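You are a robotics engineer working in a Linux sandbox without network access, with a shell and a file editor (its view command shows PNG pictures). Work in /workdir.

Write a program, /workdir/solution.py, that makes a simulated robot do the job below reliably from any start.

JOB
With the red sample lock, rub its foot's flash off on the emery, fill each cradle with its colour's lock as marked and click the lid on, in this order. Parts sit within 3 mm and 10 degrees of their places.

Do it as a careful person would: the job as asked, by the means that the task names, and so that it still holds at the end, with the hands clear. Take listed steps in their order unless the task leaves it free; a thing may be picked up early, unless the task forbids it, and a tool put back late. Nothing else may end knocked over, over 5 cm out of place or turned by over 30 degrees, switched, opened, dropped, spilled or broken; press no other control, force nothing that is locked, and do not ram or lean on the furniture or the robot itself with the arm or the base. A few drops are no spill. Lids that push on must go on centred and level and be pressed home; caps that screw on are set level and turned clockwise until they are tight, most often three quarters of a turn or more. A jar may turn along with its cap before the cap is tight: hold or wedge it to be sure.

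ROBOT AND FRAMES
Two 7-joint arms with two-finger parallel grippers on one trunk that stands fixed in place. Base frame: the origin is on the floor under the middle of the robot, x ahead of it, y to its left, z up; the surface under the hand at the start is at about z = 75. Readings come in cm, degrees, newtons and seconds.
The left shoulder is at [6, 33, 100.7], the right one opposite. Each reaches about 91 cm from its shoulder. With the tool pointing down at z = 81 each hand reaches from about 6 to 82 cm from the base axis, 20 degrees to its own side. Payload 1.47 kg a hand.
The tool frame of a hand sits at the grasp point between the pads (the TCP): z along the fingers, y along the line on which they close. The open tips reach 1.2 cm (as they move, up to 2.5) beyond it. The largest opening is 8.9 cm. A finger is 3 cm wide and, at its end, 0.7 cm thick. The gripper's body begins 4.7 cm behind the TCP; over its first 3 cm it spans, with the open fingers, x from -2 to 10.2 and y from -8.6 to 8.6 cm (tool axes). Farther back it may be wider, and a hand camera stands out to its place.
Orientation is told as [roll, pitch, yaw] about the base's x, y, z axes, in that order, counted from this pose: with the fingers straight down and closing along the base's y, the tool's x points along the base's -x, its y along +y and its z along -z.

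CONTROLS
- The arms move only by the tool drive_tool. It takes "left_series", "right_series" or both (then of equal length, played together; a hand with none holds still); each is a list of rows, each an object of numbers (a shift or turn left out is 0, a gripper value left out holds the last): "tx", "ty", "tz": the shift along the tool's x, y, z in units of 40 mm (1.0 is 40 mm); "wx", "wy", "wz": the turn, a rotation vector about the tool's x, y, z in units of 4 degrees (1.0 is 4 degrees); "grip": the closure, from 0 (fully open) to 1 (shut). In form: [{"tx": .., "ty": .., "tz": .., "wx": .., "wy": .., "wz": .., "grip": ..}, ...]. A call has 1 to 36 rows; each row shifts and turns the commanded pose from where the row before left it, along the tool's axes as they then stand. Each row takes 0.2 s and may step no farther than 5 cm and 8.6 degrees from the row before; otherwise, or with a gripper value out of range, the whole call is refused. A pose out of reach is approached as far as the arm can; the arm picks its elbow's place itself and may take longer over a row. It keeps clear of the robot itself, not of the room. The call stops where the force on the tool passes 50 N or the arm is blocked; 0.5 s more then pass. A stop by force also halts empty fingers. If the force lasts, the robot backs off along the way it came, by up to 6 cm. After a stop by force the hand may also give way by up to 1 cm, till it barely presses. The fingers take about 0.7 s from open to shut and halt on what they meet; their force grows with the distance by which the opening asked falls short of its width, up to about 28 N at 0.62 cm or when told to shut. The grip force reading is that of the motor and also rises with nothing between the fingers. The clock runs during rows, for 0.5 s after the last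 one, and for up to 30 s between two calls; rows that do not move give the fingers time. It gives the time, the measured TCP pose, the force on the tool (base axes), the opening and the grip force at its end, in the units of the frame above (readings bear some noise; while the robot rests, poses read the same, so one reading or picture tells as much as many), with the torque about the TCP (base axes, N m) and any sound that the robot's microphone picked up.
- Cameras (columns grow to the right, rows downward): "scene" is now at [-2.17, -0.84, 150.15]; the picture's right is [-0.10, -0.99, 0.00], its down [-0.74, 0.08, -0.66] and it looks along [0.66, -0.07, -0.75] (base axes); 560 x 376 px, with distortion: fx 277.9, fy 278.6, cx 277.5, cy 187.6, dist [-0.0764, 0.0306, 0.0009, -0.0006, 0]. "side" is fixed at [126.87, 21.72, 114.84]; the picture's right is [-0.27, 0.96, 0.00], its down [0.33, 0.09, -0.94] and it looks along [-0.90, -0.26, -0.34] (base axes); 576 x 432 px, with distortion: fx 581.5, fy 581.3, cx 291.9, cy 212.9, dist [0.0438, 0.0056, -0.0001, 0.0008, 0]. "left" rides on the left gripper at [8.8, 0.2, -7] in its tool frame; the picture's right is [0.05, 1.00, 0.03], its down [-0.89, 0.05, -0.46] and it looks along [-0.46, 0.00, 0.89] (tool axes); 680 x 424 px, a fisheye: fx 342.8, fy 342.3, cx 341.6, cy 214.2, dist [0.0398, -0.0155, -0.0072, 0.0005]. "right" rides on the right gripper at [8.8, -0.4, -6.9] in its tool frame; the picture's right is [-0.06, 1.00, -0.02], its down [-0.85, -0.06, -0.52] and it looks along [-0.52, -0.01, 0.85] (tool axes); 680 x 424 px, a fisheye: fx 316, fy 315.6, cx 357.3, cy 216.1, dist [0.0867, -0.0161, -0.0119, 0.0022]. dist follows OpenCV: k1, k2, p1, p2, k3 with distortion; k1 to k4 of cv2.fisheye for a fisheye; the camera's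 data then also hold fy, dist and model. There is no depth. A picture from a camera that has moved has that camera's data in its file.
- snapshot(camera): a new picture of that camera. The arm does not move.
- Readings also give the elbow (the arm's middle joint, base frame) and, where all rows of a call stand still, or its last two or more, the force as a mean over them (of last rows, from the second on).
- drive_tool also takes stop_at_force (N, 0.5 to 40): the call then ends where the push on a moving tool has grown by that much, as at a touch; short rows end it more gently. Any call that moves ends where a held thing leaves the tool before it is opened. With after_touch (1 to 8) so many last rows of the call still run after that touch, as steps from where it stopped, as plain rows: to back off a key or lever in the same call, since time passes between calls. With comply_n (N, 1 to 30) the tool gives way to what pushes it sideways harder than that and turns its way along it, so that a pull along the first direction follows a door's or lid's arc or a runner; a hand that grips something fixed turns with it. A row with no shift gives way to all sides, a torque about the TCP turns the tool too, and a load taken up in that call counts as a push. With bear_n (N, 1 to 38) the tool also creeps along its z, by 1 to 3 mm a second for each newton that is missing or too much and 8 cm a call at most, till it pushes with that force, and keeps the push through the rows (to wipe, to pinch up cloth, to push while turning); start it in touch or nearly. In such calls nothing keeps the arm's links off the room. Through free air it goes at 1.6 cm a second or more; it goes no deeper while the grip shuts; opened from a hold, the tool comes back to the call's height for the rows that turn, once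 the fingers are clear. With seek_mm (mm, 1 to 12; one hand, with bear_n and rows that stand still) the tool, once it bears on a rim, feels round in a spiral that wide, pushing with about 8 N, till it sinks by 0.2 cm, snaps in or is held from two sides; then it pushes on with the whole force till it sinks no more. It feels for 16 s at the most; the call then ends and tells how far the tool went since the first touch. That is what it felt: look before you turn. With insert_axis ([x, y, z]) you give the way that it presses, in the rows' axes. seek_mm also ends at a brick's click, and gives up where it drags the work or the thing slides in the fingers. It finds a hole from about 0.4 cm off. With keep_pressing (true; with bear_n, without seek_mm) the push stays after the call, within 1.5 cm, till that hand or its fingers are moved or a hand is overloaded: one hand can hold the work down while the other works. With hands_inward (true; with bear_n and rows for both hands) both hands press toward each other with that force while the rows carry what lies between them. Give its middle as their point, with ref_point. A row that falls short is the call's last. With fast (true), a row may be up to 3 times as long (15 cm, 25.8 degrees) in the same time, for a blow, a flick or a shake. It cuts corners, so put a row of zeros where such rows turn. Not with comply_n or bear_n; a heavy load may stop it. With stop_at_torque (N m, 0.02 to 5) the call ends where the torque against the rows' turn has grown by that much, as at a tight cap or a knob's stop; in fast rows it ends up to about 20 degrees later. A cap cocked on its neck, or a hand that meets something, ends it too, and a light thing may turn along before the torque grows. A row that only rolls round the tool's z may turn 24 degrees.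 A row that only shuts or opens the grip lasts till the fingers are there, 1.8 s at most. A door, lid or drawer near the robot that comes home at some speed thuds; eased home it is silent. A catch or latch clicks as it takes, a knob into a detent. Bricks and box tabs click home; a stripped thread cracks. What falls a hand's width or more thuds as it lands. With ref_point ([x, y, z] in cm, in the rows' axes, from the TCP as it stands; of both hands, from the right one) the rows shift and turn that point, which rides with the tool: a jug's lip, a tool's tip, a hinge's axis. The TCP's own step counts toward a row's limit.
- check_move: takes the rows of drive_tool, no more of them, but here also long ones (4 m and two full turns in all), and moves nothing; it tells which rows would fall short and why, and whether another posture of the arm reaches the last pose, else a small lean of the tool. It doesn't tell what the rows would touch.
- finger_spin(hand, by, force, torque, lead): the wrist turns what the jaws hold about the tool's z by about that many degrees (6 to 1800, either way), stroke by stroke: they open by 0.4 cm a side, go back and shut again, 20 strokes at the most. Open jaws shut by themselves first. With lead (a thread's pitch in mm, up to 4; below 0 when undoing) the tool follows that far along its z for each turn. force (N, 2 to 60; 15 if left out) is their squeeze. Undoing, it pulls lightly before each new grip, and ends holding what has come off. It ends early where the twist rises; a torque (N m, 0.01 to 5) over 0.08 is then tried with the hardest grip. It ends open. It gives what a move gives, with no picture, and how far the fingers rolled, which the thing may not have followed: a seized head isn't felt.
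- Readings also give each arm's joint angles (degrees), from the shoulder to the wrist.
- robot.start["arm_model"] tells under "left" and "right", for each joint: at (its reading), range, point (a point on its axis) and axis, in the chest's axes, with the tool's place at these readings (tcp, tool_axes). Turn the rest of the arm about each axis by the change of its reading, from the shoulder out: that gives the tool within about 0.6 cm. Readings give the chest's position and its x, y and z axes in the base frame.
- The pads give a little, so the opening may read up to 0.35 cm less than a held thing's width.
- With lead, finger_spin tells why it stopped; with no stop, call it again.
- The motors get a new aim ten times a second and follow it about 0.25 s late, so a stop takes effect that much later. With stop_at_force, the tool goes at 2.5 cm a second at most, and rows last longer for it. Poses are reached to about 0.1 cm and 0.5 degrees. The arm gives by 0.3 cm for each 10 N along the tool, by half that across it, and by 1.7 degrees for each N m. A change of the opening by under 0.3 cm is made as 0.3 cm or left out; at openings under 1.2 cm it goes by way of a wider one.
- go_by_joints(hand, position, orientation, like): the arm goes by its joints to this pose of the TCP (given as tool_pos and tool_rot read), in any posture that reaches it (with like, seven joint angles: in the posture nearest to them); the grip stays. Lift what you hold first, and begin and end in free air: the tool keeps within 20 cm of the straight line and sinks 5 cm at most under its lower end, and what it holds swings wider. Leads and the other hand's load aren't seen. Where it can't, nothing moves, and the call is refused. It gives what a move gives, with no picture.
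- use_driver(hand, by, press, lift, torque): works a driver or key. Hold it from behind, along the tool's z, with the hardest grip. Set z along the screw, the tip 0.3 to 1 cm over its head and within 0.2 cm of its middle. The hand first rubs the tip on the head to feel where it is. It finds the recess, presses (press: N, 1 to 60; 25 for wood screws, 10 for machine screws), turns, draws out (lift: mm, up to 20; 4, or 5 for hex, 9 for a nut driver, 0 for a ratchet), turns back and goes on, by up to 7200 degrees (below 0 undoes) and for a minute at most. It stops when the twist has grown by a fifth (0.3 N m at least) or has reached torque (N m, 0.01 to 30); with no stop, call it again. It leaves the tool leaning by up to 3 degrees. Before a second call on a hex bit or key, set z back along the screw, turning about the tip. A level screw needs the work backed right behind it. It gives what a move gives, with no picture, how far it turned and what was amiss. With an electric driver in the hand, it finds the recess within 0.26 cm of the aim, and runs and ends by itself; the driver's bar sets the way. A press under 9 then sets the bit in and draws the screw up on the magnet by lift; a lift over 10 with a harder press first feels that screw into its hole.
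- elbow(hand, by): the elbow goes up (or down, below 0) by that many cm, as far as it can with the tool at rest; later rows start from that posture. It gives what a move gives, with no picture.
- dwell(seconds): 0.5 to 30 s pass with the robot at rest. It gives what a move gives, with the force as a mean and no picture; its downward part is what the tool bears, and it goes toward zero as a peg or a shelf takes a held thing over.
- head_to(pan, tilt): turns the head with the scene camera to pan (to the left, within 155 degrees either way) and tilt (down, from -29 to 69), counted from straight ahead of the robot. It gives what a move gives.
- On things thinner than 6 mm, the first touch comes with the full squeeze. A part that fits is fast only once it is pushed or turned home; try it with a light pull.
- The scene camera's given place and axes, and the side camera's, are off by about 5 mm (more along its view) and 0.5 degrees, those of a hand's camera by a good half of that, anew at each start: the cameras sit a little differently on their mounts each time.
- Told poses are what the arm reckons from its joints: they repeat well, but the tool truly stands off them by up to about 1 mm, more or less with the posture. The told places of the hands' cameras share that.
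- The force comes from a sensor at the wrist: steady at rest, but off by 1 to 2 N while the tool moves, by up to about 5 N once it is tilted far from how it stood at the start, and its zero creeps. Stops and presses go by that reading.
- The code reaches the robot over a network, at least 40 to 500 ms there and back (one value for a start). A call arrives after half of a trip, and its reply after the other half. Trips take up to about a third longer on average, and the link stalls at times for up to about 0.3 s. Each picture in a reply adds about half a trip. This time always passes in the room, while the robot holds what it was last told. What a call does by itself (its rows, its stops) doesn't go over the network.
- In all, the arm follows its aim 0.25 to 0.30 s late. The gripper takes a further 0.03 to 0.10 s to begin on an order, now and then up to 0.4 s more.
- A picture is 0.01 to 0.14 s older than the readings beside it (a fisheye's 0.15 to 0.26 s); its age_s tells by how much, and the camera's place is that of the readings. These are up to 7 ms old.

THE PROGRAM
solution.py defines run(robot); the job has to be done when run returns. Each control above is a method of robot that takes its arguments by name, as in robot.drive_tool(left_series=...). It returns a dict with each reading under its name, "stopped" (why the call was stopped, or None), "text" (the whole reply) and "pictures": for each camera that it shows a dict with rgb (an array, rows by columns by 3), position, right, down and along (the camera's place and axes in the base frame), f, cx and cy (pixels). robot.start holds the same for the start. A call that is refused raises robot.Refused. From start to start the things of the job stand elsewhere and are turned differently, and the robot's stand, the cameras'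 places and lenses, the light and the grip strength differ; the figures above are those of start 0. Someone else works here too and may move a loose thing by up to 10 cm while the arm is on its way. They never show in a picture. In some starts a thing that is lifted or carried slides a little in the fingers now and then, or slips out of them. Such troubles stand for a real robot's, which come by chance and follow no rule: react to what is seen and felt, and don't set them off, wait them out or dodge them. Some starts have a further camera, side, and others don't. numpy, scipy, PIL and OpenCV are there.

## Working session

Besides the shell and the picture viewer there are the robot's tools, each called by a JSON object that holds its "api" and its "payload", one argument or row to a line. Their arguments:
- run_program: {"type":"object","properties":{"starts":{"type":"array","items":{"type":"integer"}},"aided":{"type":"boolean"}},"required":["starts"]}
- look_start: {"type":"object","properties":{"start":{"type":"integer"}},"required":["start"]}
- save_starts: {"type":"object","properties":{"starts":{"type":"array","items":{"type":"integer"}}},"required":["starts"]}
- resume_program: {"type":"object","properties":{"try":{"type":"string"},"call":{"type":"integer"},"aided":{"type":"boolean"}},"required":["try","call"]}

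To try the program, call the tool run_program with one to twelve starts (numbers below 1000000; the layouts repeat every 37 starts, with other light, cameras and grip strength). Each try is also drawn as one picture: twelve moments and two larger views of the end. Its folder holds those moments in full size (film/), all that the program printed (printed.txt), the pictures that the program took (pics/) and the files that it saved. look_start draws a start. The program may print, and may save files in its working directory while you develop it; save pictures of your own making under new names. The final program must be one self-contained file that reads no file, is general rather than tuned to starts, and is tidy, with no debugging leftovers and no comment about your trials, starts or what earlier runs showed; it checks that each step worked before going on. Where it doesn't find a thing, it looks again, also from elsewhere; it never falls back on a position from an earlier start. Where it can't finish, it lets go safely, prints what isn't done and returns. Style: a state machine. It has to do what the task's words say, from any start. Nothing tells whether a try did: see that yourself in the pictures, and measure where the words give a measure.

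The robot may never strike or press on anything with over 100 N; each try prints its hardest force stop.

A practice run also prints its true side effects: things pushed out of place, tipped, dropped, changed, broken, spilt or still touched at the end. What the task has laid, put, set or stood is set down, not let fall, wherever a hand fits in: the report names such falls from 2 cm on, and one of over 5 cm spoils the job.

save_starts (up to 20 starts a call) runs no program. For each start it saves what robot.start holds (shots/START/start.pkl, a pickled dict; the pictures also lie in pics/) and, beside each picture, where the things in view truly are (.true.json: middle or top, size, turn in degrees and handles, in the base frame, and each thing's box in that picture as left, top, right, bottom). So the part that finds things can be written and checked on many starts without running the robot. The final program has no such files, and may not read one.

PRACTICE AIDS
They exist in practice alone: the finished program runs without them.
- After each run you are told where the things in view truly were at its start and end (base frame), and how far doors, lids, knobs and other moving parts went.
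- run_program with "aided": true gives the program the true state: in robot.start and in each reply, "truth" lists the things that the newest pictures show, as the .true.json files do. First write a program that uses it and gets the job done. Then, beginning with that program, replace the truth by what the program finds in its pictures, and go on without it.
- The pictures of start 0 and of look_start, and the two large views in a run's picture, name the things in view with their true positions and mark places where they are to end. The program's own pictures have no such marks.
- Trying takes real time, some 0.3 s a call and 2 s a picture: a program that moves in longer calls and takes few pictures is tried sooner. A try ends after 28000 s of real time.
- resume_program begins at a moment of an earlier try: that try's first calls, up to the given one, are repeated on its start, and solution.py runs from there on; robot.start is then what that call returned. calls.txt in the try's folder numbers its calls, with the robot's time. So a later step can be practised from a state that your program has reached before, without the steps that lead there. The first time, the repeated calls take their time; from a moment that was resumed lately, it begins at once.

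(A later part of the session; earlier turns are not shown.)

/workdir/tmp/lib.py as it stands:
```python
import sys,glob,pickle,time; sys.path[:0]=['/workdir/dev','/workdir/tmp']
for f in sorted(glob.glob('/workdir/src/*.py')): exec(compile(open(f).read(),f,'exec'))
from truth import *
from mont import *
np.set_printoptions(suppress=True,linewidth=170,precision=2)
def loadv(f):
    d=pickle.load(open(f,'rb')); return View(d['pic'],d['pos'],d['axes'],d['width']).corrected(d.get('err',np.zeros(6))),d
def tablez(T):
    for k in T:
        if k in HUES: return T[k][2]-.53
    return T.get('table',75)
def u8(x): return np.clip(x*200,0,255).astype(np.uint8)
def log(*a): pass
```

View /workdir/tmp/m.png

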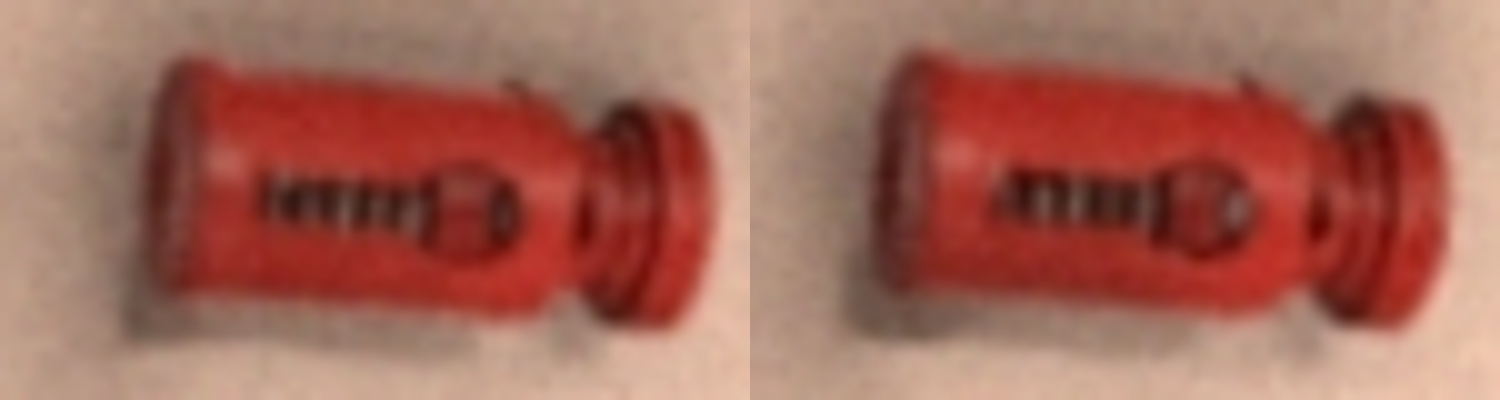

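{"api": "run_program", "payload": {
  "starts": [280,260,261,263,264,266,267,269,270,272,274,275]
}}

```text
start 280: the program ran to its end; ended at 1004 s after 458 calls; force stops 0; side effects: none; picture: runs/061_start280/film.png
truly, at the start (base frame, cm): sample lock middle [31.0, 38.8, 75.9], turned -26.0 degrees; sample lock middle [36.4, 40.0, 75.9], turned -40.0 degrees; sample lock middle [40.3, 23.4, 75.9], turned -172.0 degrees; sample lock middle [34.5, 43.5, 75.9], turned -80.0 degrees; sample lock middle [33.2, 32.2, 75.9], turned 11.0 degrees; case lid middle [45.7, 11.1, 76.7], turned -23.0 degrees; lid middle [72.0, -4.4, 96.4], turned 111.0 degrees; mug middle [60.1, 0.0, 80.2], turned -105.0 degrees; purple lock button middle [35.6, 43.7, 75.9], slid to -0.0 (shut 0.0, open 0.4); water bottle middle [72.0, -4.4, 86.0], turned 111.0 degrees; emery pad middle [50.9, 52.0, 76.1], turned -135.0 degrees; green lock button middle [37.1, 40.9, 75.9], slid to -0.0 (shut 0.0, open 0.4); red lock button middle [31.5, 39.8, 75.9], slid to -0.0 (shut 0.0, open 0.4); sample plinth middle [45.3, 38.4, 76.3], turned -89.0 degrees; springless cord lock middle [57.8, 45.3, 75.9], turned 67.0 degrees; cord lock button middle [58.3, 46.4, 75.9], slid to -0.0 (shut 0.0, open 0.4)
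truly, at the end (base frame, cm): sample lock middle [46.2, 38.4, 77.4], turned 93.0 degrees; sample lock middle [46.0, 44.0, 77.4], turned 92.0 degrees; sample lock middle [46.1, 41.2, 77.4], turned 91.0 degrees; sample lock middle [46.1, 35.6, 77.4], turned 89.0 degrees; sample lock middle [46.3, 32.8, 77.4], turned 92.0 degrees; case lid middle [45.2, 38.4, 77.1], turned -89.0 degrees; green lock button middle [44.9, 44.0, 77.4], slid to -0.0 (shut 0.0, open 0.4); yellow lock button middle [45.0, 41.2, 77.4], slid to -0.0 (shut 0.0, open 0.4); red lock button middle [45.1, 38.3, 77.4], slid to -0.0 (shut 0.0, open 0.4); purple lock button middle [45.0, 35.6, 77.4], slid to -0.0 (shut 0.0, open 0.4); sample plinth middle [45.2, 38.4, 76.3], turned -89.0 degrees; orange lock button middle [45.2, 32.8, 77.4], slid to -0.0 (shut 0.0, open 0.4); emery pad middle [50.9, 52.0, 76.1], turned -135.0 degrees; springless cord lock middle [57.8, 45.3, 75.9], turned 67.0 degrees; cord lock button middle [58.3, 46.4, 75.9], slid to -0.0 (shut 0.0, open 0.4); cord lock button middle [59.8, 41.9, 75.9], slid to -0.0 (shut 0.0, open 0.4)
truly, parts that move: purple lock button slides from 0 (shut) to 4 (open) mm: -0 at the start, -0 to -0 on the way, -0 at the end; green lock button slides from 0 (shut) to 4 (open) mm: -0 at the start, -0 to -0 on the way, -0 at the end; red lock button slides from 0 (shut) to 4 (open) mm: -0 at the start, -0 to -0 on the way, -0 at the end; cord lock button slides from 0 (shut) to 4 (open) mm: -0 at the start, -0 to -0 on the way, -0 at the end; orange lock button slides from 0 (shut) to 4 (open) mm: -0 at the start, -0 to -0 on the way, -0 at the end; yellow lock button slides from 0 (shut) to 4 (open) mm: -0 at the start, -0 to -0 on the way,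 -0 at the end
cover: the left hand fell short: stopped in row 12 (left hand): the held thing left the tool; the commanded pose is now the measured one

start 260: the program ran to its end; ended at 1065 s after 437 calls; force stops 0; side effects: none; picture: runs/061_start260/film.png
truly, at the start (base frame, cm): sample lock middle [42.9, 54.8, 74.8], turned -38.0 degrees; sample lock middle [41.3, 43.3, 74.8], turned -103.0 degrees; sample lock middle [38.6, 25.3, 74.8], turned -125.0 degrees; sample lock middle [42.9, 38.2, 74.8], turned -123.0 degrees; sample lock middle [43.0, 28.0, 74.8], turned -26.0 degrees; case lid middle [38.3, 14.0, 75.6], turned -57.0 degrees; lid middle [73.3, -3.1, 95.2], turned 103.0 degrees; mug middle [61.7, 0.7, 79.1], turned -171.0 degrees; water bottle middle [73.3, -3.1, 84.9], turned 103.0 degrees; green lock button middle [42.4, 43.1, 74.8], slid to -0.0 (shut 0.0, open 0.4); purple lock button middle [43.9, 37.6, 74.8], slid to -0.0 (shut 0.0, open 0.4); orange lock button middle [43.5, 29.0, 74.8], slid to -0.0 (shut 0.0, open 0.4); sample plinth middle [49.9, 39.5, 75.2], turned -81.0 degrees; yellow lock button middle [39.5, 24.7, 74.8], slid to -0.0 (shut 0.0, open 0.4); bowl middle [71.4, 11.8, 76.4], turned 107.0 degrees; red lock button middle [43.6, 55.7, 74.8], slid to -0.0 (shut 0.0, open 0.4)
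truly, at the end (base frame, cm): sample lock middle [51.0, 39.6, 76.2], turned 102.0 degrees; sample lock middle [50.0, 45.2, 76.2], turned 99.0 degrees; sample lock middle [50.5, 42.3, 76.2], turned 99.0 degrees; sample lock middle [51.4, 37.0, 76.2], turned 99.0 degrees; sample lock middle [51.9, 34.2, 76.2], turned 100.0 degrees; case lid middle [50.0, 39.5, 75.9], turned 99.0 degrees; green lock button middle [48.9, 45.1, 76.2], slid to -0.0 (shut 0.0, open 0.4); yellow lock button middle [49.4, 42.1, 76.2], slid to -0.0 (shut 0.0, open 0.4); red lock button middle [49.9, 39.3, 76.2], slid to -0.0 (shut 0.0, open 0.4); purple lock button middle [50.3, 36.8, 76.2], slid to -0.0 (shut 0.0, open 0.4); sample plinth middle [50.0, 39.5, 75.2], turned -81.0 degrees; orange lock button middle [50.8, 34.0, 76.2], slid to -0.0 (shut 0.0, open 0.4); emery pad middle [52.0, 57.2, 74.9], turned -92.0 degrees; springless cord lock middle [61.2, 46.3, 74.8], turned 64.0 degrees
truly, parts that move: green lock button slides from 0 (shut) to 4 (open) mm: -0 at the start, -0 to -0 on the way, -0 at the end; purple lock button slides from 0 (shut) to 4 (open) mm: -0 at the start, -0 to -0 on the way, -0 at the end; orange lock button slides from 0 (shut) to 4 (open) mm: -0 at the start, -0 to -0 on the way, -0 at the end; yellow lock button slides from 0 (shut) to 4 (open) mm: -0 at the start, -0 to -0 on the way, -0 at the end; red lock button slides from 0 (shut) to 4 (open) mm: -0 at the start, -0 to -0 on the way, -0 at the end; cord lock button slides from 0 (shut) to 4 (open) mm: -0 at the start, -0 to -0 on the way, -0 at the end

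start 261: the program ran to its end; ended at 918 s after 480 calls; force stops 0; side effects: none; picture: runs/061_start261/film.png
truly, at the start (base frame, cm): sample lock middle [67.7, 13.3, 76.4], turned -82.0 degrees; sample lock middle [65.3, 1.2, 76.4], turned -104.0 degrees; sample lock middle [55.1, -4.9, 76.4], turned 147.0 degrees; sample lock middle [73.7, 9.4, 76.4], turned -127.0 degrees; sample lock middle [69.1, 8.6, 76.4], turned -53.0 degrees; case lid middle [59.0, -22.1, 77.2], turned 104.0 degrees; yellow lock button middle [54.5, -5.9, 76.4], slid to -0.0 (shut 0.0, open 0.4); mug middle [48.5, -40.0, 80.6], turned 175.0 degrees; green lock button middle [66.4, 0.9, 76.4], slid to -0.0 (shut 0.0, open 0.4); sample plinth middle [73.5, -3.5, 76.8], turned -162.0 degrees; lid middle [58.9, -50.8, 96.9], turned 50.0 degrees; bowl middle [68.1, -38.0, 78.1], turned 46.0 degrees; cord lock button middle [77.9, -18.0, 76.4], slid to -0.0 (shut 0.0, open 0.4); orange lock button middle [70.0, 9.3, 76.4], slid to -0.0 (shut 0.0, open 0.4); red lock button middle [68.8, 13.5, 76.4], slid to -0.0 (shut 0.0, open 0.4); cord lock middle [79.0, -18.1, 76.4], turned -5.0 degrees
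truly, at the end (base frame, cm): sample lock middle [73.7, -4.4, 77.8], turned 18.0 degrees; sample lock middle [79.1, -2.8, 77.8], turned 17.0 degrees; sample lock middle [76.4, -3.6, 77.8], turned 17.0 degrees; sample lock middle [71.0, -5.3, 77.8], turned 18.0 degrees; sample lock middle [68.5, -6.1, 77.8], turned 18.0 degrees; case lid middle [73.4, -3.6, 77.5], turned -162.0 degrees; lid middle [58.9, -50.8, 96.9], turned 50.0 degrees; mug middle [48.5, -40.0, 80.6], turned 175.0 degrees; water bottle middle [58.9, -50.8, 86.5], turned 50.0 degrees
truly, parts that move: yellow lock button slides from 0 (shut) to 4 (open) mm: -0 at the start, -0 to -0 on the way, -0 at the end; green lock button slides from 0 (shut) to 4 (open) mm: -0 at the start, -0 to -0 on the way, -0 at the end; cord lock button slides from 0 (shut) to 4 (open) mm: -0 at the start, -0 to -0 on the way, -0 at the end; orange lock button slides from 0 (shut) to 4 (open) mm: -0 at the start, -0 to -0 on the way, -0 at the end; red lock button slides from 0 (shut) to 4 (open) mm: -0 at the start, -0 to -0 on the way, -0 at the end; purple lock button slides from 0 (shut) to 4 (open) mm: -0 at the start, -0 to -0 on the way, -0 at the end

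start 263: the program ran to its end; ended at 872 s after 390 calls; force stops 0; side effects: none; picture: runs/061_start263/film.png
truly, at the start (base frame, cm): sample lock middle [54.3, 45.6, 76.4], turned -55.0 degrees; sample lock middle [43.7, 29.5, 76.4], turned -79.0 degrees; sample lock middle [46.1, 18.5, 76.4], turned -160.0 degrees; sample lock middle [48.8, 47.2, 76.4], turned -139.0 degrees; sample lock middle [44.3, 36.6, 76.4], turned -24.0 degrees; case lid middle [52.7, 9.4, 77.2], turned 102.0 degrees; yellow lock button middle [46.4, 17.4, 76.4], slid to -0.0 (shut 0.0, open 0.4); emery pad middle [50.7, 55.6, 76.5], turned -127.0 degrees; purple lock button middle [49.5, 46.4, 76.4], slid to -0.0 (shut 0.0, open 0.4); orange lock button middle [44.7, 37.7, 76.4], slid to -0.0 (shut 0.0, open 0.4); red lock button middle [55.2, 46.2, 76.4], slid to -0.0 (shut 0.0, open 0.4); green lock button middle [44.8, 29.7, 76.4], slid to -0.0 (shut 0.0, open 0.4); sample plinth middle [55.5, 34.3, 76.8], turned -42.0 degrees; mug middle [64.9, -8.8, 80.5], turned -139.0 degrees; lid middle [77.8, -9.5, 96.8], turned 91.0 degrees
truly, at the end (base frame, cm): sample lock middle [56.2, 35.0, 77.8], turned 139.0 degrees; sample lock middle [52.0, 38.8, 77.8], turned 138.0 degrees; sample lock middle [54.2, 36.9, 77.8], turned 138.0 degrees; sample lock middle [58.4, 33.2, 77.8], turned 139.0 degrees; sample lock middle [60.4, 31.3, 77.8], turned 139.0 degrees; case lid middle [55.6, 34.3, 77.5], turned -42.0 degrees; green lock button middle [51.3, 37.9, 77.8], slid to -0.0 (shut 0.0, open 0.4); emery pad middle [50.7, 55.6, 76.5], turned -127.0 degrees; yellow lock button middle [53.4, 36.1, 77.8], slid to -0.0 (shut 0.0, open 0.4); red lock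 button middle [55.5, 34.2, 77.8], slid to -0.0 (shut 0.0, open 0.4); sample plinth middle [55.6, 34.3, 76.8], turned -42.0 degrees; purple lock button middle [57.6, 32.3, 77.8], slid to -0.0 (shut 0.0, open 0.4); orange lock button middle [59.7, 30.4, 77.8], slid to -0.0 (shut 0.0, open 0.4)
truly, parts that move: yellow lock button slides from 0 (shut) to 4 (open) mm: -0 at the start, -0 to -0 on the way, -0 at the end; purple lock button slides from 0 (shut) to 4 (open) mm: -0 at the start, -0 to -0 on the way, -0 at the end; orange lock button slides from 0 (shut) to 4 (open) mm: -0 at the start, -0 to -0 on the way, -0 at the end; red lock button slides from 0 (shut) to 4 (open) mm: -0 at the start, -0 to -0 on the way, -0 at the end; green lock button slides from 0 (shut) to 4 (open) mm: -0 at the start, -0 to -0 on the way, -0 at the end; cord lock button slides from 0 (shut) to 4 (open) mm: -0 at the start, -0 to -0 on the way, -0 at the end

start 264: the program ran to its end; ended at 828 s after 387 calls; force stops 0; side effects: none; picture: runs/061_start264/film.png
truly, at the start (base frame, cm): sample lock middle [34.5, 53.5, 75.3], turned -42.0 degrees; sample lock middle [34.5, 38.2, 75.3], turned -73.0 degrees; sample lock middle [42.6, 25.3, 75.3], turned -154.0 degrees; sample lock middle [40.0, 47.0, 75.3], turned -122.0 degrees; sample lock middle [36.6, 48.1, 75.3], turned -26.0 degrees; case lid middle [46.6, 14.9, 76.1], turned -56.0 degrees; purple lock button middle [40.9, 46.4, 75.3], slid to -0.0 (shut 0.0, open 0.4); lid middle [69.6, -2.2, 95.7], turned 97.0 degrees; orange lock button middle [37.1, 49.1, 75.3], slid to -0.0 (shut 0.0, open 0.4); sample plinth middle [46.9, 40.1, 75.7], turned -94.0 degrees; green lock button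 middle [35.6, 38.5, 75.3], slid to -0.0 (shut 0.0, open 0.4); red lock button middle [35.3, 54.4, 75.3], slid to -0.0 (shut 0.0, open 0.4); mug middle [58.3, 1.1, 79.2], turned -89.0 degrees; emery pad middle [46.3, 54.7, 75.4], turned -97.0 degrees; yellow lock button middle [43.1, 24.3, 75.3], slid to -0.0 (shut 0.0, open 0.4); springless cord lock middle [59.8, 47.0, 75.3], turned 64.0 degrees
truly, at the end (base frame, cm): sample lock middle [48.0, 40.0, 76.7], turned 86.0 degrees; sample lock middle [48.4, 45.7, 76.7], turned 86.0 degrees; sample lock middle [48.1, 42.8, 76.7], turned 86.0 degrees; sample lock middle [47.7, 37.3, 76.7], turned 87.0 degrees; sample lock middle [47.6, 34.4, 76.7], turned 86.0 degrees; case lid middle [47.0, 40.1, 76.4], turned 86.0 degrees; yellow lock button middle [47.0, 42.9, 76.7], slid to -0.0 (shut 0.0, open 0.4); green lock button middle [47.3, 45.8, 76.7], slid to -0.0 (shut 0.0, open 0.4); red lock button middle [46.9, 40.1, 76.7], slid to -0.0 (shut 0.0, open 0.4); purple lock button middle [46.6, 37.4, 76.7], slid to -0.0 (shut 0.0, open 0.4); orange lock button middle [46.5, 34.5, 76.7], slid to -0.0 (shut 0.0, open 0.4); sample plinth middle [47.0, 40.1, 75.7], turned -94.0 degrees; emery pad middle [46.3, 54.7, 75.4], turned -97.0 degrees; springless cord lock middle [59.8, 47.0, 75.3], turned 64.0 degrees; cord lock button middle [60.3, 48.1, 75.3], slid to -0.0 (shut 0.0, open 0.4); cord lock button middle [61.6, 43.5, 75.3], slid to -0.0 (shut 0.0, open 0.4)
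truly, parts that move: purple lock button slides from 0 (shut) to 4 (open) mm: -0 at the start, -0 to -0 on the way, -0 at the end; orange lock button slides from 0 (shut) to 4 (open) mm: -0 at the start, -0 to -0 on the way, -0 at the end; green lock button slides from 0 (shut) to 4 (open) mm: -0 at the start, -0 to -0 on the way, -0 at the end; red lock button slides from 0 (shut) to 4 (open) mm: -0 at the start, -0 to 0.9 on the way, -0 at the end; yellow lock button slides from 0 (shut) to 4 (open) mm: -0 at the start, -0 to -0 on the way, -0 at the end; cord lock button slides from 0 (shut) to 4 (open) mm: -0 at the start, -0 to -0 on the way, -0 at the end

start 266: the program ran to its end; ended at 901 s after 478 calls; force stops 0; side effects: none; picture: runs/061_start266/film.png
truly, at the start (base frame, cm): sample lock middle [41.1, 55.3, 76.0], turned -2.0 degrees; sample lock middle [41.6, 29.7, 76.0], turned -57.0 degrees; sample lock middle [49.3, 25.0, 76.0], turned -155.0 degrees; sample lock middle [40.1, 50.9, 76.0], turned -117.0 degrees; sample lock middle [36.2, 33.7, 76.0], turned -14.0 degrees; case lid middle [44.4, 10.8, 76.8], turned -63.0 degrees; red lock button middle [41.2, 56.4, 76.0], slid to -0.0 (shut 0.0, open 0.4); purple lock button middle [41.1, 50.4, 76.0], slid to -0.0 (shut 0.0, open 0.4); emery pad middle [51.3, 55.8, 76.1], turned -133.0 degrees; mug middle [63.5, -0.8, 79.9], turned -72.0 degrees; yellow lock button middle [49.8, 24.0, 76.0], slid to -0.0 (shut 0.0, open 0.4); orange lock button middle [36.5, 34.8, 76.0], slid to -0.0 (shut 0.0, open 0.4); sample plinth middle [49.2, 38.4, 76.4], turned -134.0 degrees; green lock button middle [42.5, 30.4, 76.0], slid to -0.0 (shut 0.0, open 0.4); lid middle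 [77.0, -4.4, 96.4], turned 126.0 degrees; springless cord lock middle [62.2, 45.5, 76.0], turned 66.0 degrees
truly, at the end (base frame, cm): sample lock middle [50.0, 37.8, 77.4], turned 45.0 degrees; sample lock middle [53.7, 41.9, 77.4], turned 46.0 degrees; sample lock middle [51.9, 39.9, 77.4], turned 46.0 degrees; sample lock middle [48.0, 35.8, 77.4], turned 48.0 degrees; sample lock middle [46.0, 33.8, 77.4], turned 47.0 degrees; case lid middle [49.2, 38.5, 77.1], turned 46.0 degrees; orange lock button middle [45.2, 34.5, 77.4], slid to -0.0 (shut 0.0, open 0.4); purple lock button middle [47.1, 36.6, 77.4], slid to -0.0 (shut 0.0, open 0.4); red lock button middle [49.2, 38.6, 77.4], slid to -0.0 (shut 0.0, open 0.4); yellow lock button middle [51.1, 40.6, 77.4], slid to -0.0 (shut 0.0, open 0.4); sample plinth middle [49.2, 38.5, 76.4], turned -134.0 degrees; green lock button middle [52.9, 42.7, 77.4], slid to -0.0 (shut 0.0, open 0.4); emery pad middle [51.3, 55.8, 76.1], turned -133.0 degrees; springless cord lock middle [62.2, 45.5, 76.0], turned 66.0 degrees
truly, parts that move: red lock button slides from 0 (shut) to 4 (open) mm: -0 at the start, -0 to -0 on the way, -0 at the end; purple lock button slides from 0 (shut) to 4 (open) mm: -0 at the start, -0 to -0 on the way, -0 at the end; yellow lock button slides from 0 (shut) to 4 (open) mm: -0 at the start, -0 to -0 on the way, -0 at the end; orange lock button slides from 0 (shut) to 4 (open) mm: -0 at the start, -0 to -0 on the way, -0 at the end; green lock button slides from 0 (shut) to 4 (open) mm: -0 at the start, -0 to -0 on the way, -0 at the end; cord lock button slides from 0 (shut) to 4 (open) mm: -0 at the start, -0 to -0 on the way, -0 at the end

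start 267: the program ran to its end; ended at 1263 s after 546 calls; force stops 0; side effects: none; picture: runs/061_start267/film.png
truly, at the start (base frame, cm): sample lock middle [69.8, 6.6, 76.5], turned -78.0 degrees; sample lock middle [67.5, -8.4, 76.5], turned -117.0 degrees; sample lock middle [57.8, -7.9, 76.5], turned 142.0 degrees; sample lock middle [73.4, 4.4, 76.5], turned -169.0 degrees; sample lock middle [67.3, 1.8, 76.5], turned -40.0 degrees; case lid middle [51.5, -20.3, 77.3], turned 152.0 degrees; yellow lock button middle [57.1, -8.8, 76.5], slid to -0.0 (shut 0.0, open 0.4)
truly, at the end (base frame, cm): sample lock middle [75.2, -12.1, 78.0], turned 65.0 degrees; sample lock middle [77.4, -7.0, 78.0], turned 65.0 degrees; sample lock middle [76.3, -9.6, 78.0], turned 66.0 degrees; sample lock middle [74.0, -14.6, 78.0], turned 65.0 degrees; sample lock middle [72.8, -17.2, 78.0], turned 65.0 degrees; case lid middle [74.3, -11.7, 77.7], turned -115.0 degrees; lid middle [59.0, -58.7, 97.0], turned 74.0 degrees; mug middle [53.0, -47.1, 81.1], turned -161.0 degrees; water bottle middle [59.0, -58.7, 86.6], turned 74.0 degrees
truly, parts that move: yellow lock button slides from 0 (shut) to 4 (open) mm: -0 at the start, -0 to -0 on the way, -0 at the end; orange lock button slides from 0 (shut) to 4 (open) mm: -0 at the start, -0 to -0 on the way, -0 at the end; green lock button slides from 0 (shut) to 4 (open) mm: -0 at the start, -0 to -0 on the way, -0 at the end; red lock button slides from 0 (shut) to 4 (open) mm: -0 at the start, -0 to -0 on the way, -0 at the end; purple lock button slides from 0 (shut) to 4 (open) mm: -0 at the start, -0 to -0 on the way, -0 at the end; cord lock button slides from 0 (shut) to 4 (open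) mm: -0 at the start, -0 to -0 on the way, -0 at the end

start 269: the program ran to its end; ended at 1035 s after 494 calls; force stops 0; side effects: none; picture: runs/061_start269/film.png
truly, at the start (base frame, cm): sample lock middle [66.2, 16.9, 75.6], turned -43.0 degrees; sample lock middle [62.6, -9.5, 75.6], turned -130.0 degrees; sample lock middle [51.9, -3.5, 75.6], turned 153.0 degrees; sample lock middle [75.9, 11.4, 75.6], turned -153.0 degrees; sample lock middle [59.3, 7.7, 75.6], turned -24.0 degrees; case lid middle [53.2, -14.4, 76.4], turned 109.0 degrees; mug middle [49.5, -34.2, 79.5], turned -171.0 degrees; lid middle [57.4, -47.6, 96.0], turned 63.0 degrees; green lock button middle [63.5, -10.2, 75.6], slid to -0.0 (shut 0.0, open 0.4); orange lock button middle [59.8, 8.8, 75.6], slid to -0.0 (shut 0.0, open 0.4); water bottle middle [57.4, -47.6, 85.7], turned 63.0 degrees; red lock button middle [67.0, 17.7, 75.6], slid to -0.0 (shut 0.0, open 0.4); bowl middle [65.4, -37.4, 77.3], turned 96.0 degrees; sample plinth middle [68.5, -0.7, 76.0], turned -89.0 degrees
truly, at the end (base frame, cm): sample lock middle [69.5, -0.8, 77.0], turned 91.0 degrees; sample lock middle [69.4, 4.9, 77.0], turned 91.0 degrees; sample lock middle [69.6, 2.0, 77.0], turned 91.0 degrees; sample lock middle [69.5, -3.5, 77.0], turned 92.0 degrees; sample lock middle [69.6, -6.4, 77.0], turned 92.0 degrees; case lid middle [68.6, -0.8, 76.7], turned 91.0 degrees; lid middle [57.4, -47.6, 96.0], turned 63.0 degrees; water bottle middle [57.4, -47.6, 85.7], turned 63.0 degrees; mug middle [49.5, -34.2, 79.5], turned -171.0 degrees
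truly, parts that move: green lock button slides from 0 (shut) to 4 (open) mm: -0 at the start, -0 to -0 on the way, -0 at the end; orange lock button slides from 0 (shut) to 4 (open) mm: -0 at the start, -0 to -0 on the way, -0 at the end; red lock button slides from 0 (shut) to 4 (open) mm: -0 at the start, -0 to -0 on the way, -0 at the end; purple lock button slides from 0 (shut) to 4 (open) mm: -0 at the start, -0 to -0 on the way, -0 at the end; cord lock button slides from 0 (shut) to 4 (open) mm: -0 at the start, -0 to -0 on the way, -0 at the end; yellow lock button slides from 0 (shut) to 4 (open) mm: -0 at the start, -0 to -0 on the way, -0 at the end

start 270: the program ran to its end; ended at 1020 s after 448 calls; force stops 0; side effects: none; picture: runs/061_start270/film.png
truly, at the start (base frame, cm): sample lock middle [71.9, 24.0, 74.6], turned -58.0 degrees; sample lock middle [65.8, 9.9, 74.6], turned -88.0 degrees; sample lock middle [59.6, 1.8, 74.6], turned 155.0 degrees; sample lock middle [73.2, 18.6, 74.6], turned -121.0 degrees; sample lock middle [68.9, 13.5, 74.6], turned -27.0 degrees; case lid middle [55.5, -10.8, 75.4], turned -30.0 degrees; yellow lock button middle [59.1, 0.7, 74.6], slid to -0.0 (shut 0.0, open 0.4); mug middle [57.0, -34.4, 78.7], turned -145.0 degrees; lid middle [64.2, -42.4, 95.0], turned 99.0 degrees; red lock button middle [72.9, 24.6, 74.6], slid to -0.0 (shut 0.0, open 0.4); orange lock button middle [69.4, 14.5, 74.6], slid to -0.0 (shut 0.0, open 0.4); green lock button middle [66.9, 9.9, 74.6], slid to -0.0 (shut 0.0, open 0.4); water bottle middle [64.2, -42.4, 84.7], turned 99.0 degrees; purple lock button middle [74.1, 18.0, 74.6], slid to -0.0 (shut 0.0, open 0.4); sample plinth middle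 [73.4, 4.4, 75.0], turned -123.0 degrees; bowl middle [73.0, -32.0, 76.2], turned 39.0 degrees
truly, at the end (base frame, cm): sample lock middle [74.3, 4.0, 76.0], turned 56.0 degrees; sample lock middle [77.4, 8.7, 76.0], turned 57.0 degrees; sample lock middle [75.8, 6.4, 76.0], turned 57.0 degrees; sample lock middle [72.8, 1.6, 76.0], turned 57.0 degrees; sample lock middle [71.2, -0.6, 76.0], turned 57.0 degrees; case lid middle [73.5, 4.4, 75.7], turned -123.0 degrees; lid middle [64.2, -42.4, 95.0], turned 99.0 degrees; mug middle [57.0, -34.4, 78.7], turned -145.0 degrees; water bottle middle [64.2, -42.4, 84.7], turned 99.0 degrees
truly, parts that move: yellow lock button slides from 0 (shut) to 4 (open) mm: -0 at the start, -0 to -0 on the way, -0 at the end; red lock button slides from 0 (shut) to 4 (open) mm: -0 at the start, -0 to -0 on the way, -0 at the end; orange lock button slides from 0 (shut) to 4 (open) mm: -0 at the start, -0 to -0 on the way, -0 at the end; green lock button slides from 0 (shut) to 4 (open) mm: -0 at the start, -0 to -0 on the way, -0 at the end; purple lock button slides from 0 (shut) to 4 (open) mm: -0 at the start, -0 to -0 on the way, -0 at the end; cord lock button slides from 0 (shut) to 4 (open) mm: -0 at the start, -0 to -0 on the way, -0 at the end

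start 272: the program ran to its end; ended at 852 s after 411 calls; force stops 0; side effects: none; picture: runs/061_start272/film.png
truly, at the start (base frame, cm): sample lock middle [70.3, 23.3, 75.1], turned -60.0 degrees; sample lock middle [57.8, 8.8, 75.1], turned -104.0 degrees; sample lock middle [60.9, 7.4, 75.1], turned 128.0 degrees; sample lock middle [66.1, 12.4, 75.1], turned 177.0 degrees; sample lock middle [60.4, 12.7, 75.1], turned -46.0 degrees; case lid middle [52.4, -14.5, 75.9], turned 178.0 degrees; yellow lock button middle [60.0, 6.7, 75.1], slid to -0.0 (shut 0.0, open 0.4); green lock button middle [58.9, 8.5, 75.1], slid to -0.0 (shut 0.0, open 0.4); sample plinth middle [65.6, 3.5, 75.5], turned -138.0 degrees; bowl middle [61.5, -28.6, 76.8], turned 92.0 degrees; cord lock button middle [71.1, -11.6, 75.1], slid to -0.0 (shut 0.0, open 0.4); cord lock middle [72.2, -11.6, 75.1], turned -1.0 degrees; lid middle [53.9, -41.6, 95.5], turned 64.0 degrees; mug middle [44.2, -37.0, 79.6], turned -130.0 degrees; orange lock button middle [61.2, 13.5, 75.1], slid to -0.0 (shut 0.0, open 0.4); purple lock button middle [66.0, 11.3, 75.1], slid to -0.0 (shut 0.0, open 0.4)
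truly, at the end (base frame, cm): sample lock middle [66.3, 2.8, 76.5], turned 41.0 degrees; sample lock middle [70.6, 6.5, 76.5], turned 41.0 degrees; sample lock middle [68.4, 4.7, 76.5], turned 41.0 degrees; sample lock middle [64.3, 1.0, 76.5], turned 41.0 degrees; sample lock middle [62.2, -0.9, 76.5], turned 42.0 degrees; case lid middle [65.7, 3.5, 76.2], turned 42.0 degrees; lid middle [53.9, -41.6, 95.5], turned 64.0 degrees; mug middle [44.2, -37.0, 79.6], turned -130.0 degrees; water bottle middle [53.9, -41.6, 85.2], turned 64.0 degrees
truly, parts that move: yellow lock button slides from 0 (shut) to 4 (open) mm: -0 at the start, -0 to -0 on the way, -0 at the end; green lock button slides from 0 (shut) to 4 (open) mm: -0 at the start, -0 to -0 on the way, -0 at the end; cord lock button slides from 0 (shut) to 4 (open) mm: -0 at the start, -0 to -0 on the way, -0 at the end; orange lock button slides from 0 (shut) to 4 (open) mm: -0 at the start, -0 to -0 on the way, -0 at the end; purple lock button slides from 0 (shut) to 4 (open) mm: -0 at the start, -0 to -0 on the way, -0 at the end; red lock button slides from 0 (shut) to 4 (open) mm: -0 at the start, -0 to -0 on the way, -0 at the end

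start 274: the program ran to its end; ended at 899 s after 421 calls; force stops 0; side effects: none; picture: runs/061_start274/film.png
truly, at the start (base frame, cm): sample lock middle [33.7, 51.7, 75.4], turned -60.0 degrees; sample lock middle [35.0, 33.8, 75.4], turned -74.0 degrees; sample lock middle [39.6, 24.8, 75.4], turned 165.0 degrees; sample lock middle [41.5, 47.8, 75.4], turned -85.0 degrees; sample lock middle [39.0, 51.5, 75.4], turned -21.0 degrees; case lid middle [43.8, 13.0, 76.2], turned -109.0 degrees; lid middle [74.9, 1.8, 95.9], turned 124.0 degrees; mug middle [60.5, 1.5, 79.7], turned -86.0 degrees; purple lock button middle [42.7, 47.9, 75.4], slid to -0.0 (shut 0.0, open 0.4); orange lock button middle [39.4, 52.6, 75.4], slid to -0.0 (shut 0.0, open 0.4); red lock button middle [34.6, 52.2, 75.4], slid to -0.0 (shut 0.0, open 0.4); emery pad middle [48.4, 57.5, 75.6], turned -94.0 degrees; sample plinth middle [49.7, 38.9, 75.8], turned -97.0 degrees; green lock button middle [36.1, 34.1, 75.4], slid to -0.0 (shut 0.0, open 0.4); water bottle middle [74.9, 1.8, 85.5], turned 124.0 degrees; springless cord lock middle [60.5, 47.7, 75.4], turned 69.0 degrees
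truly, at the end (base frame, cm): sample lock middle [50.7, 38.9, 76.8], turned 83.0 degrees; sample lock middle [51.4, 44.3, 76.8], turned 85.0 degrees; sample lock middle [51.1, 41.6, 76.8], turned 83.0 degrees; sample lock middle [50.4, 36.0, 76.8], turned 83.0 degrees; sample lock middle [50.0, 33.2, 76.8], turned 83.0 degrees; case lid middle [49.8, 38.9, 76.5], turned 83.0 degrees; yellow lock button middle [50.0, 41.7, 76.8], slid to -0.0 (shut 0.0, open 0.4); green lock button middle [50.3, 44.4, 76.8], slid to -0.0 (shut 0.0, open 0.4); red lock button middle [49.5, 39.0, 76.8], slid to -0.0 (shut 0.0, open 0.4); purple lock button middle [49.3, 36.1, 76.8], slid to -0.0 (shut 0.0, open 0.4); orange lock button middle [48.9, 33.3, 76.8], slid to -0.0 (shut 0.0, open 0.4); sample plinth middle [49.8, 38.9, 75.8], turned -97.0 degrees; emery pad middle [48.4, 57.5, 75.6], turned -94.0 degrees; springless cord lock middle [60.5, 47.7, 75.4], turned 69.0 degrees; cord lock button middle [60.9, 48.8, 75.4], slid to -0.0 (shut 0.0, open 0.4)
truly, parts that move: purple lock button slides from 0 (shut) to 4 (open) mm: -0 at the start, -0 to -0 on the way, -0 at the end; orange lock button slides from 0 (shut) to 4 (open) mm: -0 at the start, -0 to -0 on the way, -0 at the end; red lock button slides from 0 (shut) to 4 (open) mm: -0 at the start, -0 to -0 on the way, -0 at the end; green lock button slides from 0 (shut) to 4 (open) mm: -0 at the start, -0 to -0 on the way, -0 at the end; yellow lock button slides from 0 (shut) to 4 (open) mm: -0 at the start, -0 to -0 on the way, -0 at the end; cord lock button slides from 0 (shut) to 4 (open) mm: -0 at the start, -0 to -0 on the way, -0 at the end

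start 275: the program ran to its end; ended at 935 s after 417 calls; force stops 0; side effects: none; picture: runs/061_start275/film.png
truly, at the start (base frame, cm): sample lock middle [43.0, 33.7, 76.0], turned -18.0 degrees; sample lock middle [46.8, 39.8, 76.0], turned -103.0 degrees; sample lock middle [48.3, 26.1, 76.0], turned -171.0 degrees; sample lock middle [52.0, 41.1, 76.0], turned -97.0 degrees; sample lock middle [51.2, 35.7, 76.0], turned 15.0 degrees; case lid middle [57.5, 12.9, 76.8], turned 129.0 degrees; green lock button middle [47.9, 39.6, 76.0], slid to -0.0 (shut 0.0, open 0.4); purple lock button middle [53.1, 41.0, 76.0], slid to -0.0 (shut 0.0, open 0.4); red lock button middle [43.3, 34.7, 76.0], slid to -0.0 (shut 0.0, open 0.4); orange lock button middle [50.9, 36.8, 76.0], slid to -0.0 (shut 0.0, open 0.4); mug middle [65.4, -5.9, 80.6], turned -142.0 degrees; yellow lock button middle [48.5, 24.9, 76.0], slid to -0.0 (shut 0.0, open 0.4); emery pad middle [61.0, 53.6, 76.2], turned -46.0 degrees; lid middle [76.9, -8.0, 96.5], turned 99.0 degrees; sample plinth middle [58.8, 33.8, 76.4], turned -87.0 degrees; water bottle middle [76.9, -8.0, 86.1], turned 99.0 degrees
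truly, at the end (base frame, cm): sample lock middle [59.8, 33.9, 77.4], turned 93.0 degrees; sample lock middle [59.5, 39.4, 77.4], turned 93.0 degrees; sample lock middle [59.7, 36.7, 77.4], turned 93.0 degrees; sample lock middle [60.0, 31.2, 77.4], turned 93.0 degrees; sample lock middle [60.1, 28.2, 77.4], turned 93.0 degrees; case lid middle [58.9, 33.8, 77.1], turned -87.0 degrees; green lock button middle [58.4, 39.3, 77.4], slid to -0.0 (shut 0.0, open 0.4); yellow lock button middle [58.5, 36.6, 77.4], slid to -0.0 (shut 0.0, open 0.4); red lock button middle [58.7, 33.8, 77.4], slid to -0.0 (shut 0.0, open 0.4); purple lock button middle [58.8, 31.1, 77.4], slid to -0.0 (shut 0.0, open 0.4); sample plinth middle [58.9, 33.8, 76.4], turned -87.0 degrees; emery pad middle [61.0, 53.6, 76.2], turned -46.0 degrees; orange lock button middle [59.0, 28.1, 77.4], slid to -0.0 (shut 0.0, open 0.4)
truly, parts that move: green lock button slides from 0 (shut) to 4 (open) mm: -0 at the start, -0 to -0 on the way, -0 at the end; purple lock button slides from 0 (shut) to 4 (open) mm: -0 at the start, -0 to -0 on the way, -0 at the end; red lock button slides from 0 (shut) to 4 (open) mm: -0 at the start, -0 to -0 on the way, -0 at the end; orange lock button slides from 0 (shut) to 4 (open) mm: -0 at the start, -0 to -0 on the way, -0 at the end; yellow lock button slides from 0 (shut) to 4 (open) mm: -0 at the start, -0 to -0 on the way, -0 at the end; cord lock button slides from 0 (shut) to 4 (open) mm: -0 at the start, -0 to -0 on the way, -0 at the end
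```

```bash
cd /workdir && for d in runs/061_start*; do echo "== $d: $(cat $d/printed.txt | head -20)"; done; python3 tmp/foot2.py 061 280:75.9 260:74.8 261:76.4 263:76.4 264:75.3 266:76.0 267:76.5 269:75.6 270:74.6 272:75.1 274:75.4 275:76.0
python3 - <<'EOF'
import numpy as np
R={280:([45.2,38.4,91],[[46.2,38.4,93],[46.0,44.0,92],[46.1,41.2,91],[46.1,35.6,89],[46.3,32.8,92]]),
260:([50,39.5,99],[[51.0,39.6,102],[50.0,45.2,99],[50.5,42.3,99],[51.4,37.0,99],[51.9,34.2,100]]),
261:([73.4,-3.6,18],[[73.7,-4.4,18],[79.1,-2.8,17],[76.4,-3.6,17],[71.0,-5.3,18],[68.5,-6.1,18]]),
263:([55.6,34.3,138],[[56.2,35.0,139],[52.0,38.8,138],[54.2,36.9,138],[58.4,33.2,139],[60.4,31.3,139]]),
264:([47,40.1,86],[[48.0,40.0,86],[48.4,45.7,86],[48.1,42.8,86],[47.7,37.3,87],[47.6,34.4,86]]),
266:([49.2,38.5,46],[[50.0,37.8,45],[53.7,41.9,46],[51.9,39.9,46],[48.0,35.8,48],[46.0,33.8,47]]),
267:([74.3,-11.7,65],[[75.2,-12.1,65],[77.4,-7.0,65],[76.3,-9.6,66],[74.0,-14.6,65],[72.8,-17.2,65]]),
269:([68.6,-.8,91],[[69.5,-.8,91],[69.4,4.9,91],[69.6,2.0,91],[69.5,-3.5,92],[69.6,-6.4,92]]),
270:([73.5,4.4,57],[[74.3,4.0,56],[77.4,8.7,57],[75.8,6.4,57],[72.8,1.6,57],[71.2,-.6,57]]),
272:([65.7,3.5,42],[[66.3,2.8,41],[70.6,6.5,41],[68.4,4.7,41],[64.3,1.0,41],[62.2,-.9,42]]),
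274:([49.8,38.9,83],[[50.7,38.9,83],[51.4,44.3,85],[51.1,41.6,83],[50.4,36.0,83],[50.0,33.2,83]]),
275:([58.9,33.8,93],[[59.8,33.9,93],[59.5,39.4,93],[59.7,36.7,93],[60.0,31.2,93],[60.1,28.2,93]])}
L={}
for k,(p,ls) in R.items():
    ls=np.array(ls); L[k]=((ls[:,0]-p[0])+1j*(ls[:,1]-p[1]))*np.exp(-1j*np.radians(p[2]))
nom=np.array([0,5.6,2.8,-2.8,-5.6])+1j*np.mean([v.imag for v in L.values()])
print(nom)
for k,v in L.items(): print(k,np.abs(v-nom).round(2),np.abs(np.array(R[k][1])[:,2]-R[k][0][2]).max())
EOF
grep -n "def seat" -A4 src/*.py; grep -n -i "left the tool" -B6 -A25 runs/061_start280/calls.txt | cut -c1-170
```

```text
== runs/061_start260: 
== runs/061_start261: 
== runs/061_start263: 
== runs/061_start264: 
== runs/061_start266: 
== runs/061_start267: 
== runs/061_start269: 
== runs/061_start270: 
== runs/061_start272: 
== runs/061_start274: 
== runs/061_start275: 
== runs/061_start280: cover: the left hand fell short: stopped in row 12 (left hand): the held thing left the tool; the commanded pose is now the measured one
280 3
260 10
261 3
263 4
264 3
266 5
267 5
269 6
270 4
272 3
274 6
275 5
[ 0. -0.9381217j  5.6-0.9381217j  2.8-0.9381217j -2.8-0.9381217j
 -5.6-0.9381217j]
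280 [0.06 0.04 0.02 0.09 0.07] 2.0
260 [0.09 0.06 0.11 0.12 0.13] 3.0
261 [0.09 0.09 0.05 0.06 0.18] 1.0
263 [0.03 0.09 0.06 0.12 0.05] 1.0
264 [0.07 0.11 0.04 0.07 0.07] 1.0
266 [0.13 0.07 0.09 0.08 0.03] 2.0
267 [0.05 0.12 0.05 0.05 0.03] 1.0
269 [0.04 0.09 0.11 0.12 0.04] 1.0
270 [0.11 0.13 0.16 0.07 0.21] 1.0
272 [0.03 0.12 0.03 0.09 0.06] 1.0
274 [0.12 0.05 0.04 0.01 0.06] 2.0
275 [0.06 0.06 0.06 0.15 0.06] 0.0
src/c_fit.py:20:def seat(index):
src/c_fit.py-21-    """The place of a lock in this cradle, in the plinth's frame."""
src/c_fit.py-22-    return np.array([(index - 2) * CRADLE_PITCH, CRADLE_Y, SEAT, -90])
src/c_fit.py-23-
src/c_fit.py-24-
```

View /workdir/tmp/feet.png

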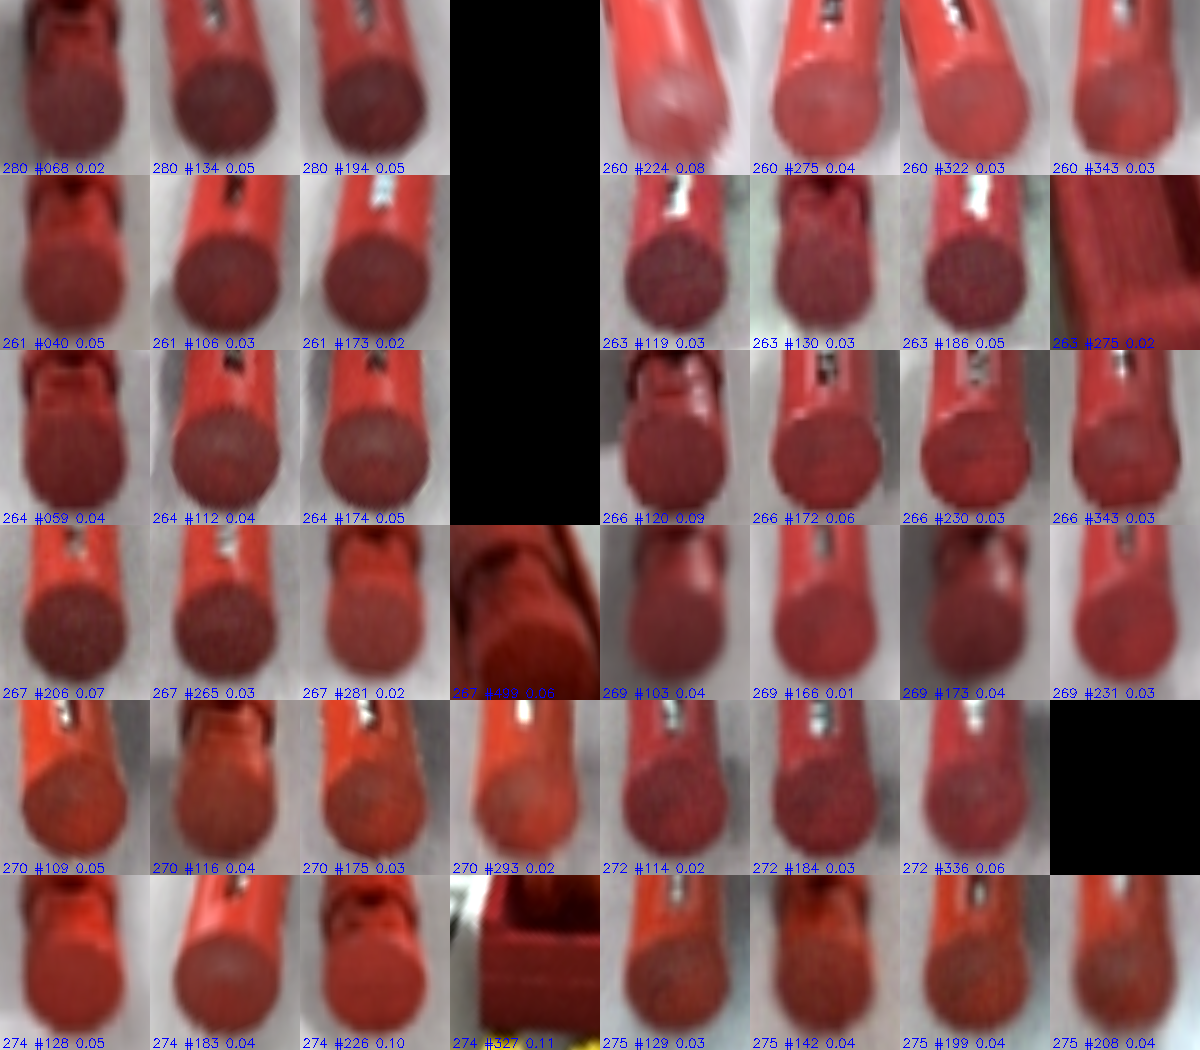

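```bash
cd /workdir && grep -n "CRADLE_Y\|CRADLE_PITCH" src/a_geo.py; tail -75 runs/061_start280/calls.txt | cut -c1-150 | head -40; cmp solution.py runs/061_start280/solution.py && echo same; sed -n 1,75p solution.py; grep -n "log(\|open(\|pickle\|TODO\|start [0-9]\|trial\|truth" solution.py; awk 'length>120' solution.py
```

```text
32:CRADLE_PITCH, CRADLE_Y = 2.8, 0.6
103:    on_locks = (np.abs(to_local(plinth, points)[:, :2] - [0, CRADLE_Y]) < [2.25 * CRADLE_PITCH, 1.4]).all(1)
384 835.3 s drive_tool
385 842.4 s drive_tool
386 845.1 s drive_tool
387 846.3 s drive_tool
388 849.7 s drive_tool
389 850.0 s snapshot
390 855.2 s drive_tool
391 855.4 s snapshot
392 857.6 s drive_tool
393 862.9 s drive_tool
394 863.2 s snapshot
395 864.4 s drive_tool
396 865.3 s drive_tool
397 866.3 s drive_tool
398 869.1 s drive_tool
399 870.1 s drive_tool
400 871.1 s drive_tool
401 872.1 s drive_tool
402 874.0 s drive_tool
403 875.4 s drive_tool
404 878.4 s drive_tool
405 879.4 s drive_tool
406 880.5 s drive_tool
407 883.2 s drive_tool
408 883.5 s snapshot
409 892.8 s drive_tool
410 894.5 s drive_tool
411 896.4 s go_by_joints
412 896.6 s snapshot
413 905.9 s drive_tool
414 909.4 s drive_tool
415 910.9 s go_by_joints
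416 911.1 s snapshot
417 918.4 s drive_tool
418 919.7 s go_by_joints
419 919.9 s snapshot
420 924.0 s drive_tool
421 924.2 s snapshot
422 926.4 s drive_tool
423 926.6 s snapshot
same
"""Rub the flash off the red lock, fill the plinth's cradles and click the lid on.

Lengths are in cm and angles in degrees. A thing's "place" is (x, y, z, yaw): the middle of its
underside and the way its long axis points (a lock's: toward its button).
"""
import copy
import itertools
import math

import cv2
import numpy as np
from scipy import linalg, ndimage
from scipy.optimize import linear_sum_assignment, linprog
from scipy.spatial import ConvexHull
from scipy.spatial.transform import Rotation

UP = np.array([0.0, 0.0, 1.0])
TOOL_DOWN = np.diag([-1.0, 1.0, -1.0])
ROUGH_TABLE = 75.0
NEAR_SIDE = (0.85, 0.85, 1)  # brings a point of the table a little nearer to the robot

# Each colour's usual hue, and the mix of R, G and B in which it stands out from a pale ground.
HUES = {'red': 0, 'orange': 23, 'yellow': 52, 'green': 136, 'purple': 256}
MIXES = {'red': (1, -.6, -.4), 'orange': (1, 0, -1), 'yellow': (.5, .5, -1),
         'green': (-.8, 1, -.2), 'purple': (.1, -1, .9)}
DARK = (-.4, -.4, -.4)

SIZES = {'plinth': (16.0, 5.4, 2.6), 'lid': (16.0, 5.4, 2.7), 'emery': (12.0, 7.0, 1.4),
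         **{colour: (2.3, 1.05, 1.05) for colour in HUES}}
LOCK_RADIUS = 0.525
LOCK_DRUMS = ((-1.15, 0.47, LOCK_RADIUS), (0.47, 0.93, 0.39), (0.93, 1.15, 0.49))  # from, to, radius
CRADLE_PITCH, CRADLE_Y = 2.8, 0.6
DECK, SEAT, CRADLE_TOP = 0.92, 1.45, 1.9  # heights over the table
LID_HOME = 0.3  # the height of the lid's rim on the plinth

NARROW, WIDE = 1.9, 7.4  # openings for a lock and for the lid
HOVER = 4.0
SAG = 1.0  # room for the lid to slide down in the fingers
RUB_TILT, RUB_FORCE, STROKE = 73, 6, 2.2


# ---------------------------------------------------------------- geometry

def turn(axis, degrees):
    return Rotation.from_euler(axis, degrees, degrees=True).as_matrix()


def downward(yaw, tilt=0.0):
    """Tool axes with the fingers down; a positive tilt raises the camera's side."""
    return turn('z', yaw) @ TOOL_DOWN @ turn('y', tilt)


def angle_between(axes, other):
    return math.degrees(Rotation.from_matrix(axes.T @ other).magnitude())


def wrap(degrees, period=360):
    return (degrees + period / 2) % period - period / 2


def heading(vector):
    return math.degrees(math.atan2(vector[1], vector[0]))


def to_world(place, points):
    return np.asarray(points, float) @ turn('z', place[3]).T + place[:3]


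def to_local(place, points):
    return (np.asarray(points, float) - place[:3]) @ turn('z', place[3])


def box(xs, ys, zs):
    return np.array(list(itertools.product(xs, ys, zs)), float)

280:    shade = np.log(np.clip(cv2.GaussianBlur(plan.rgb, (0, 0), 0.8), 0.15, 1.2))
349:    shade = np.log(rgb.max(2) + 0.1) * seen.all()
```

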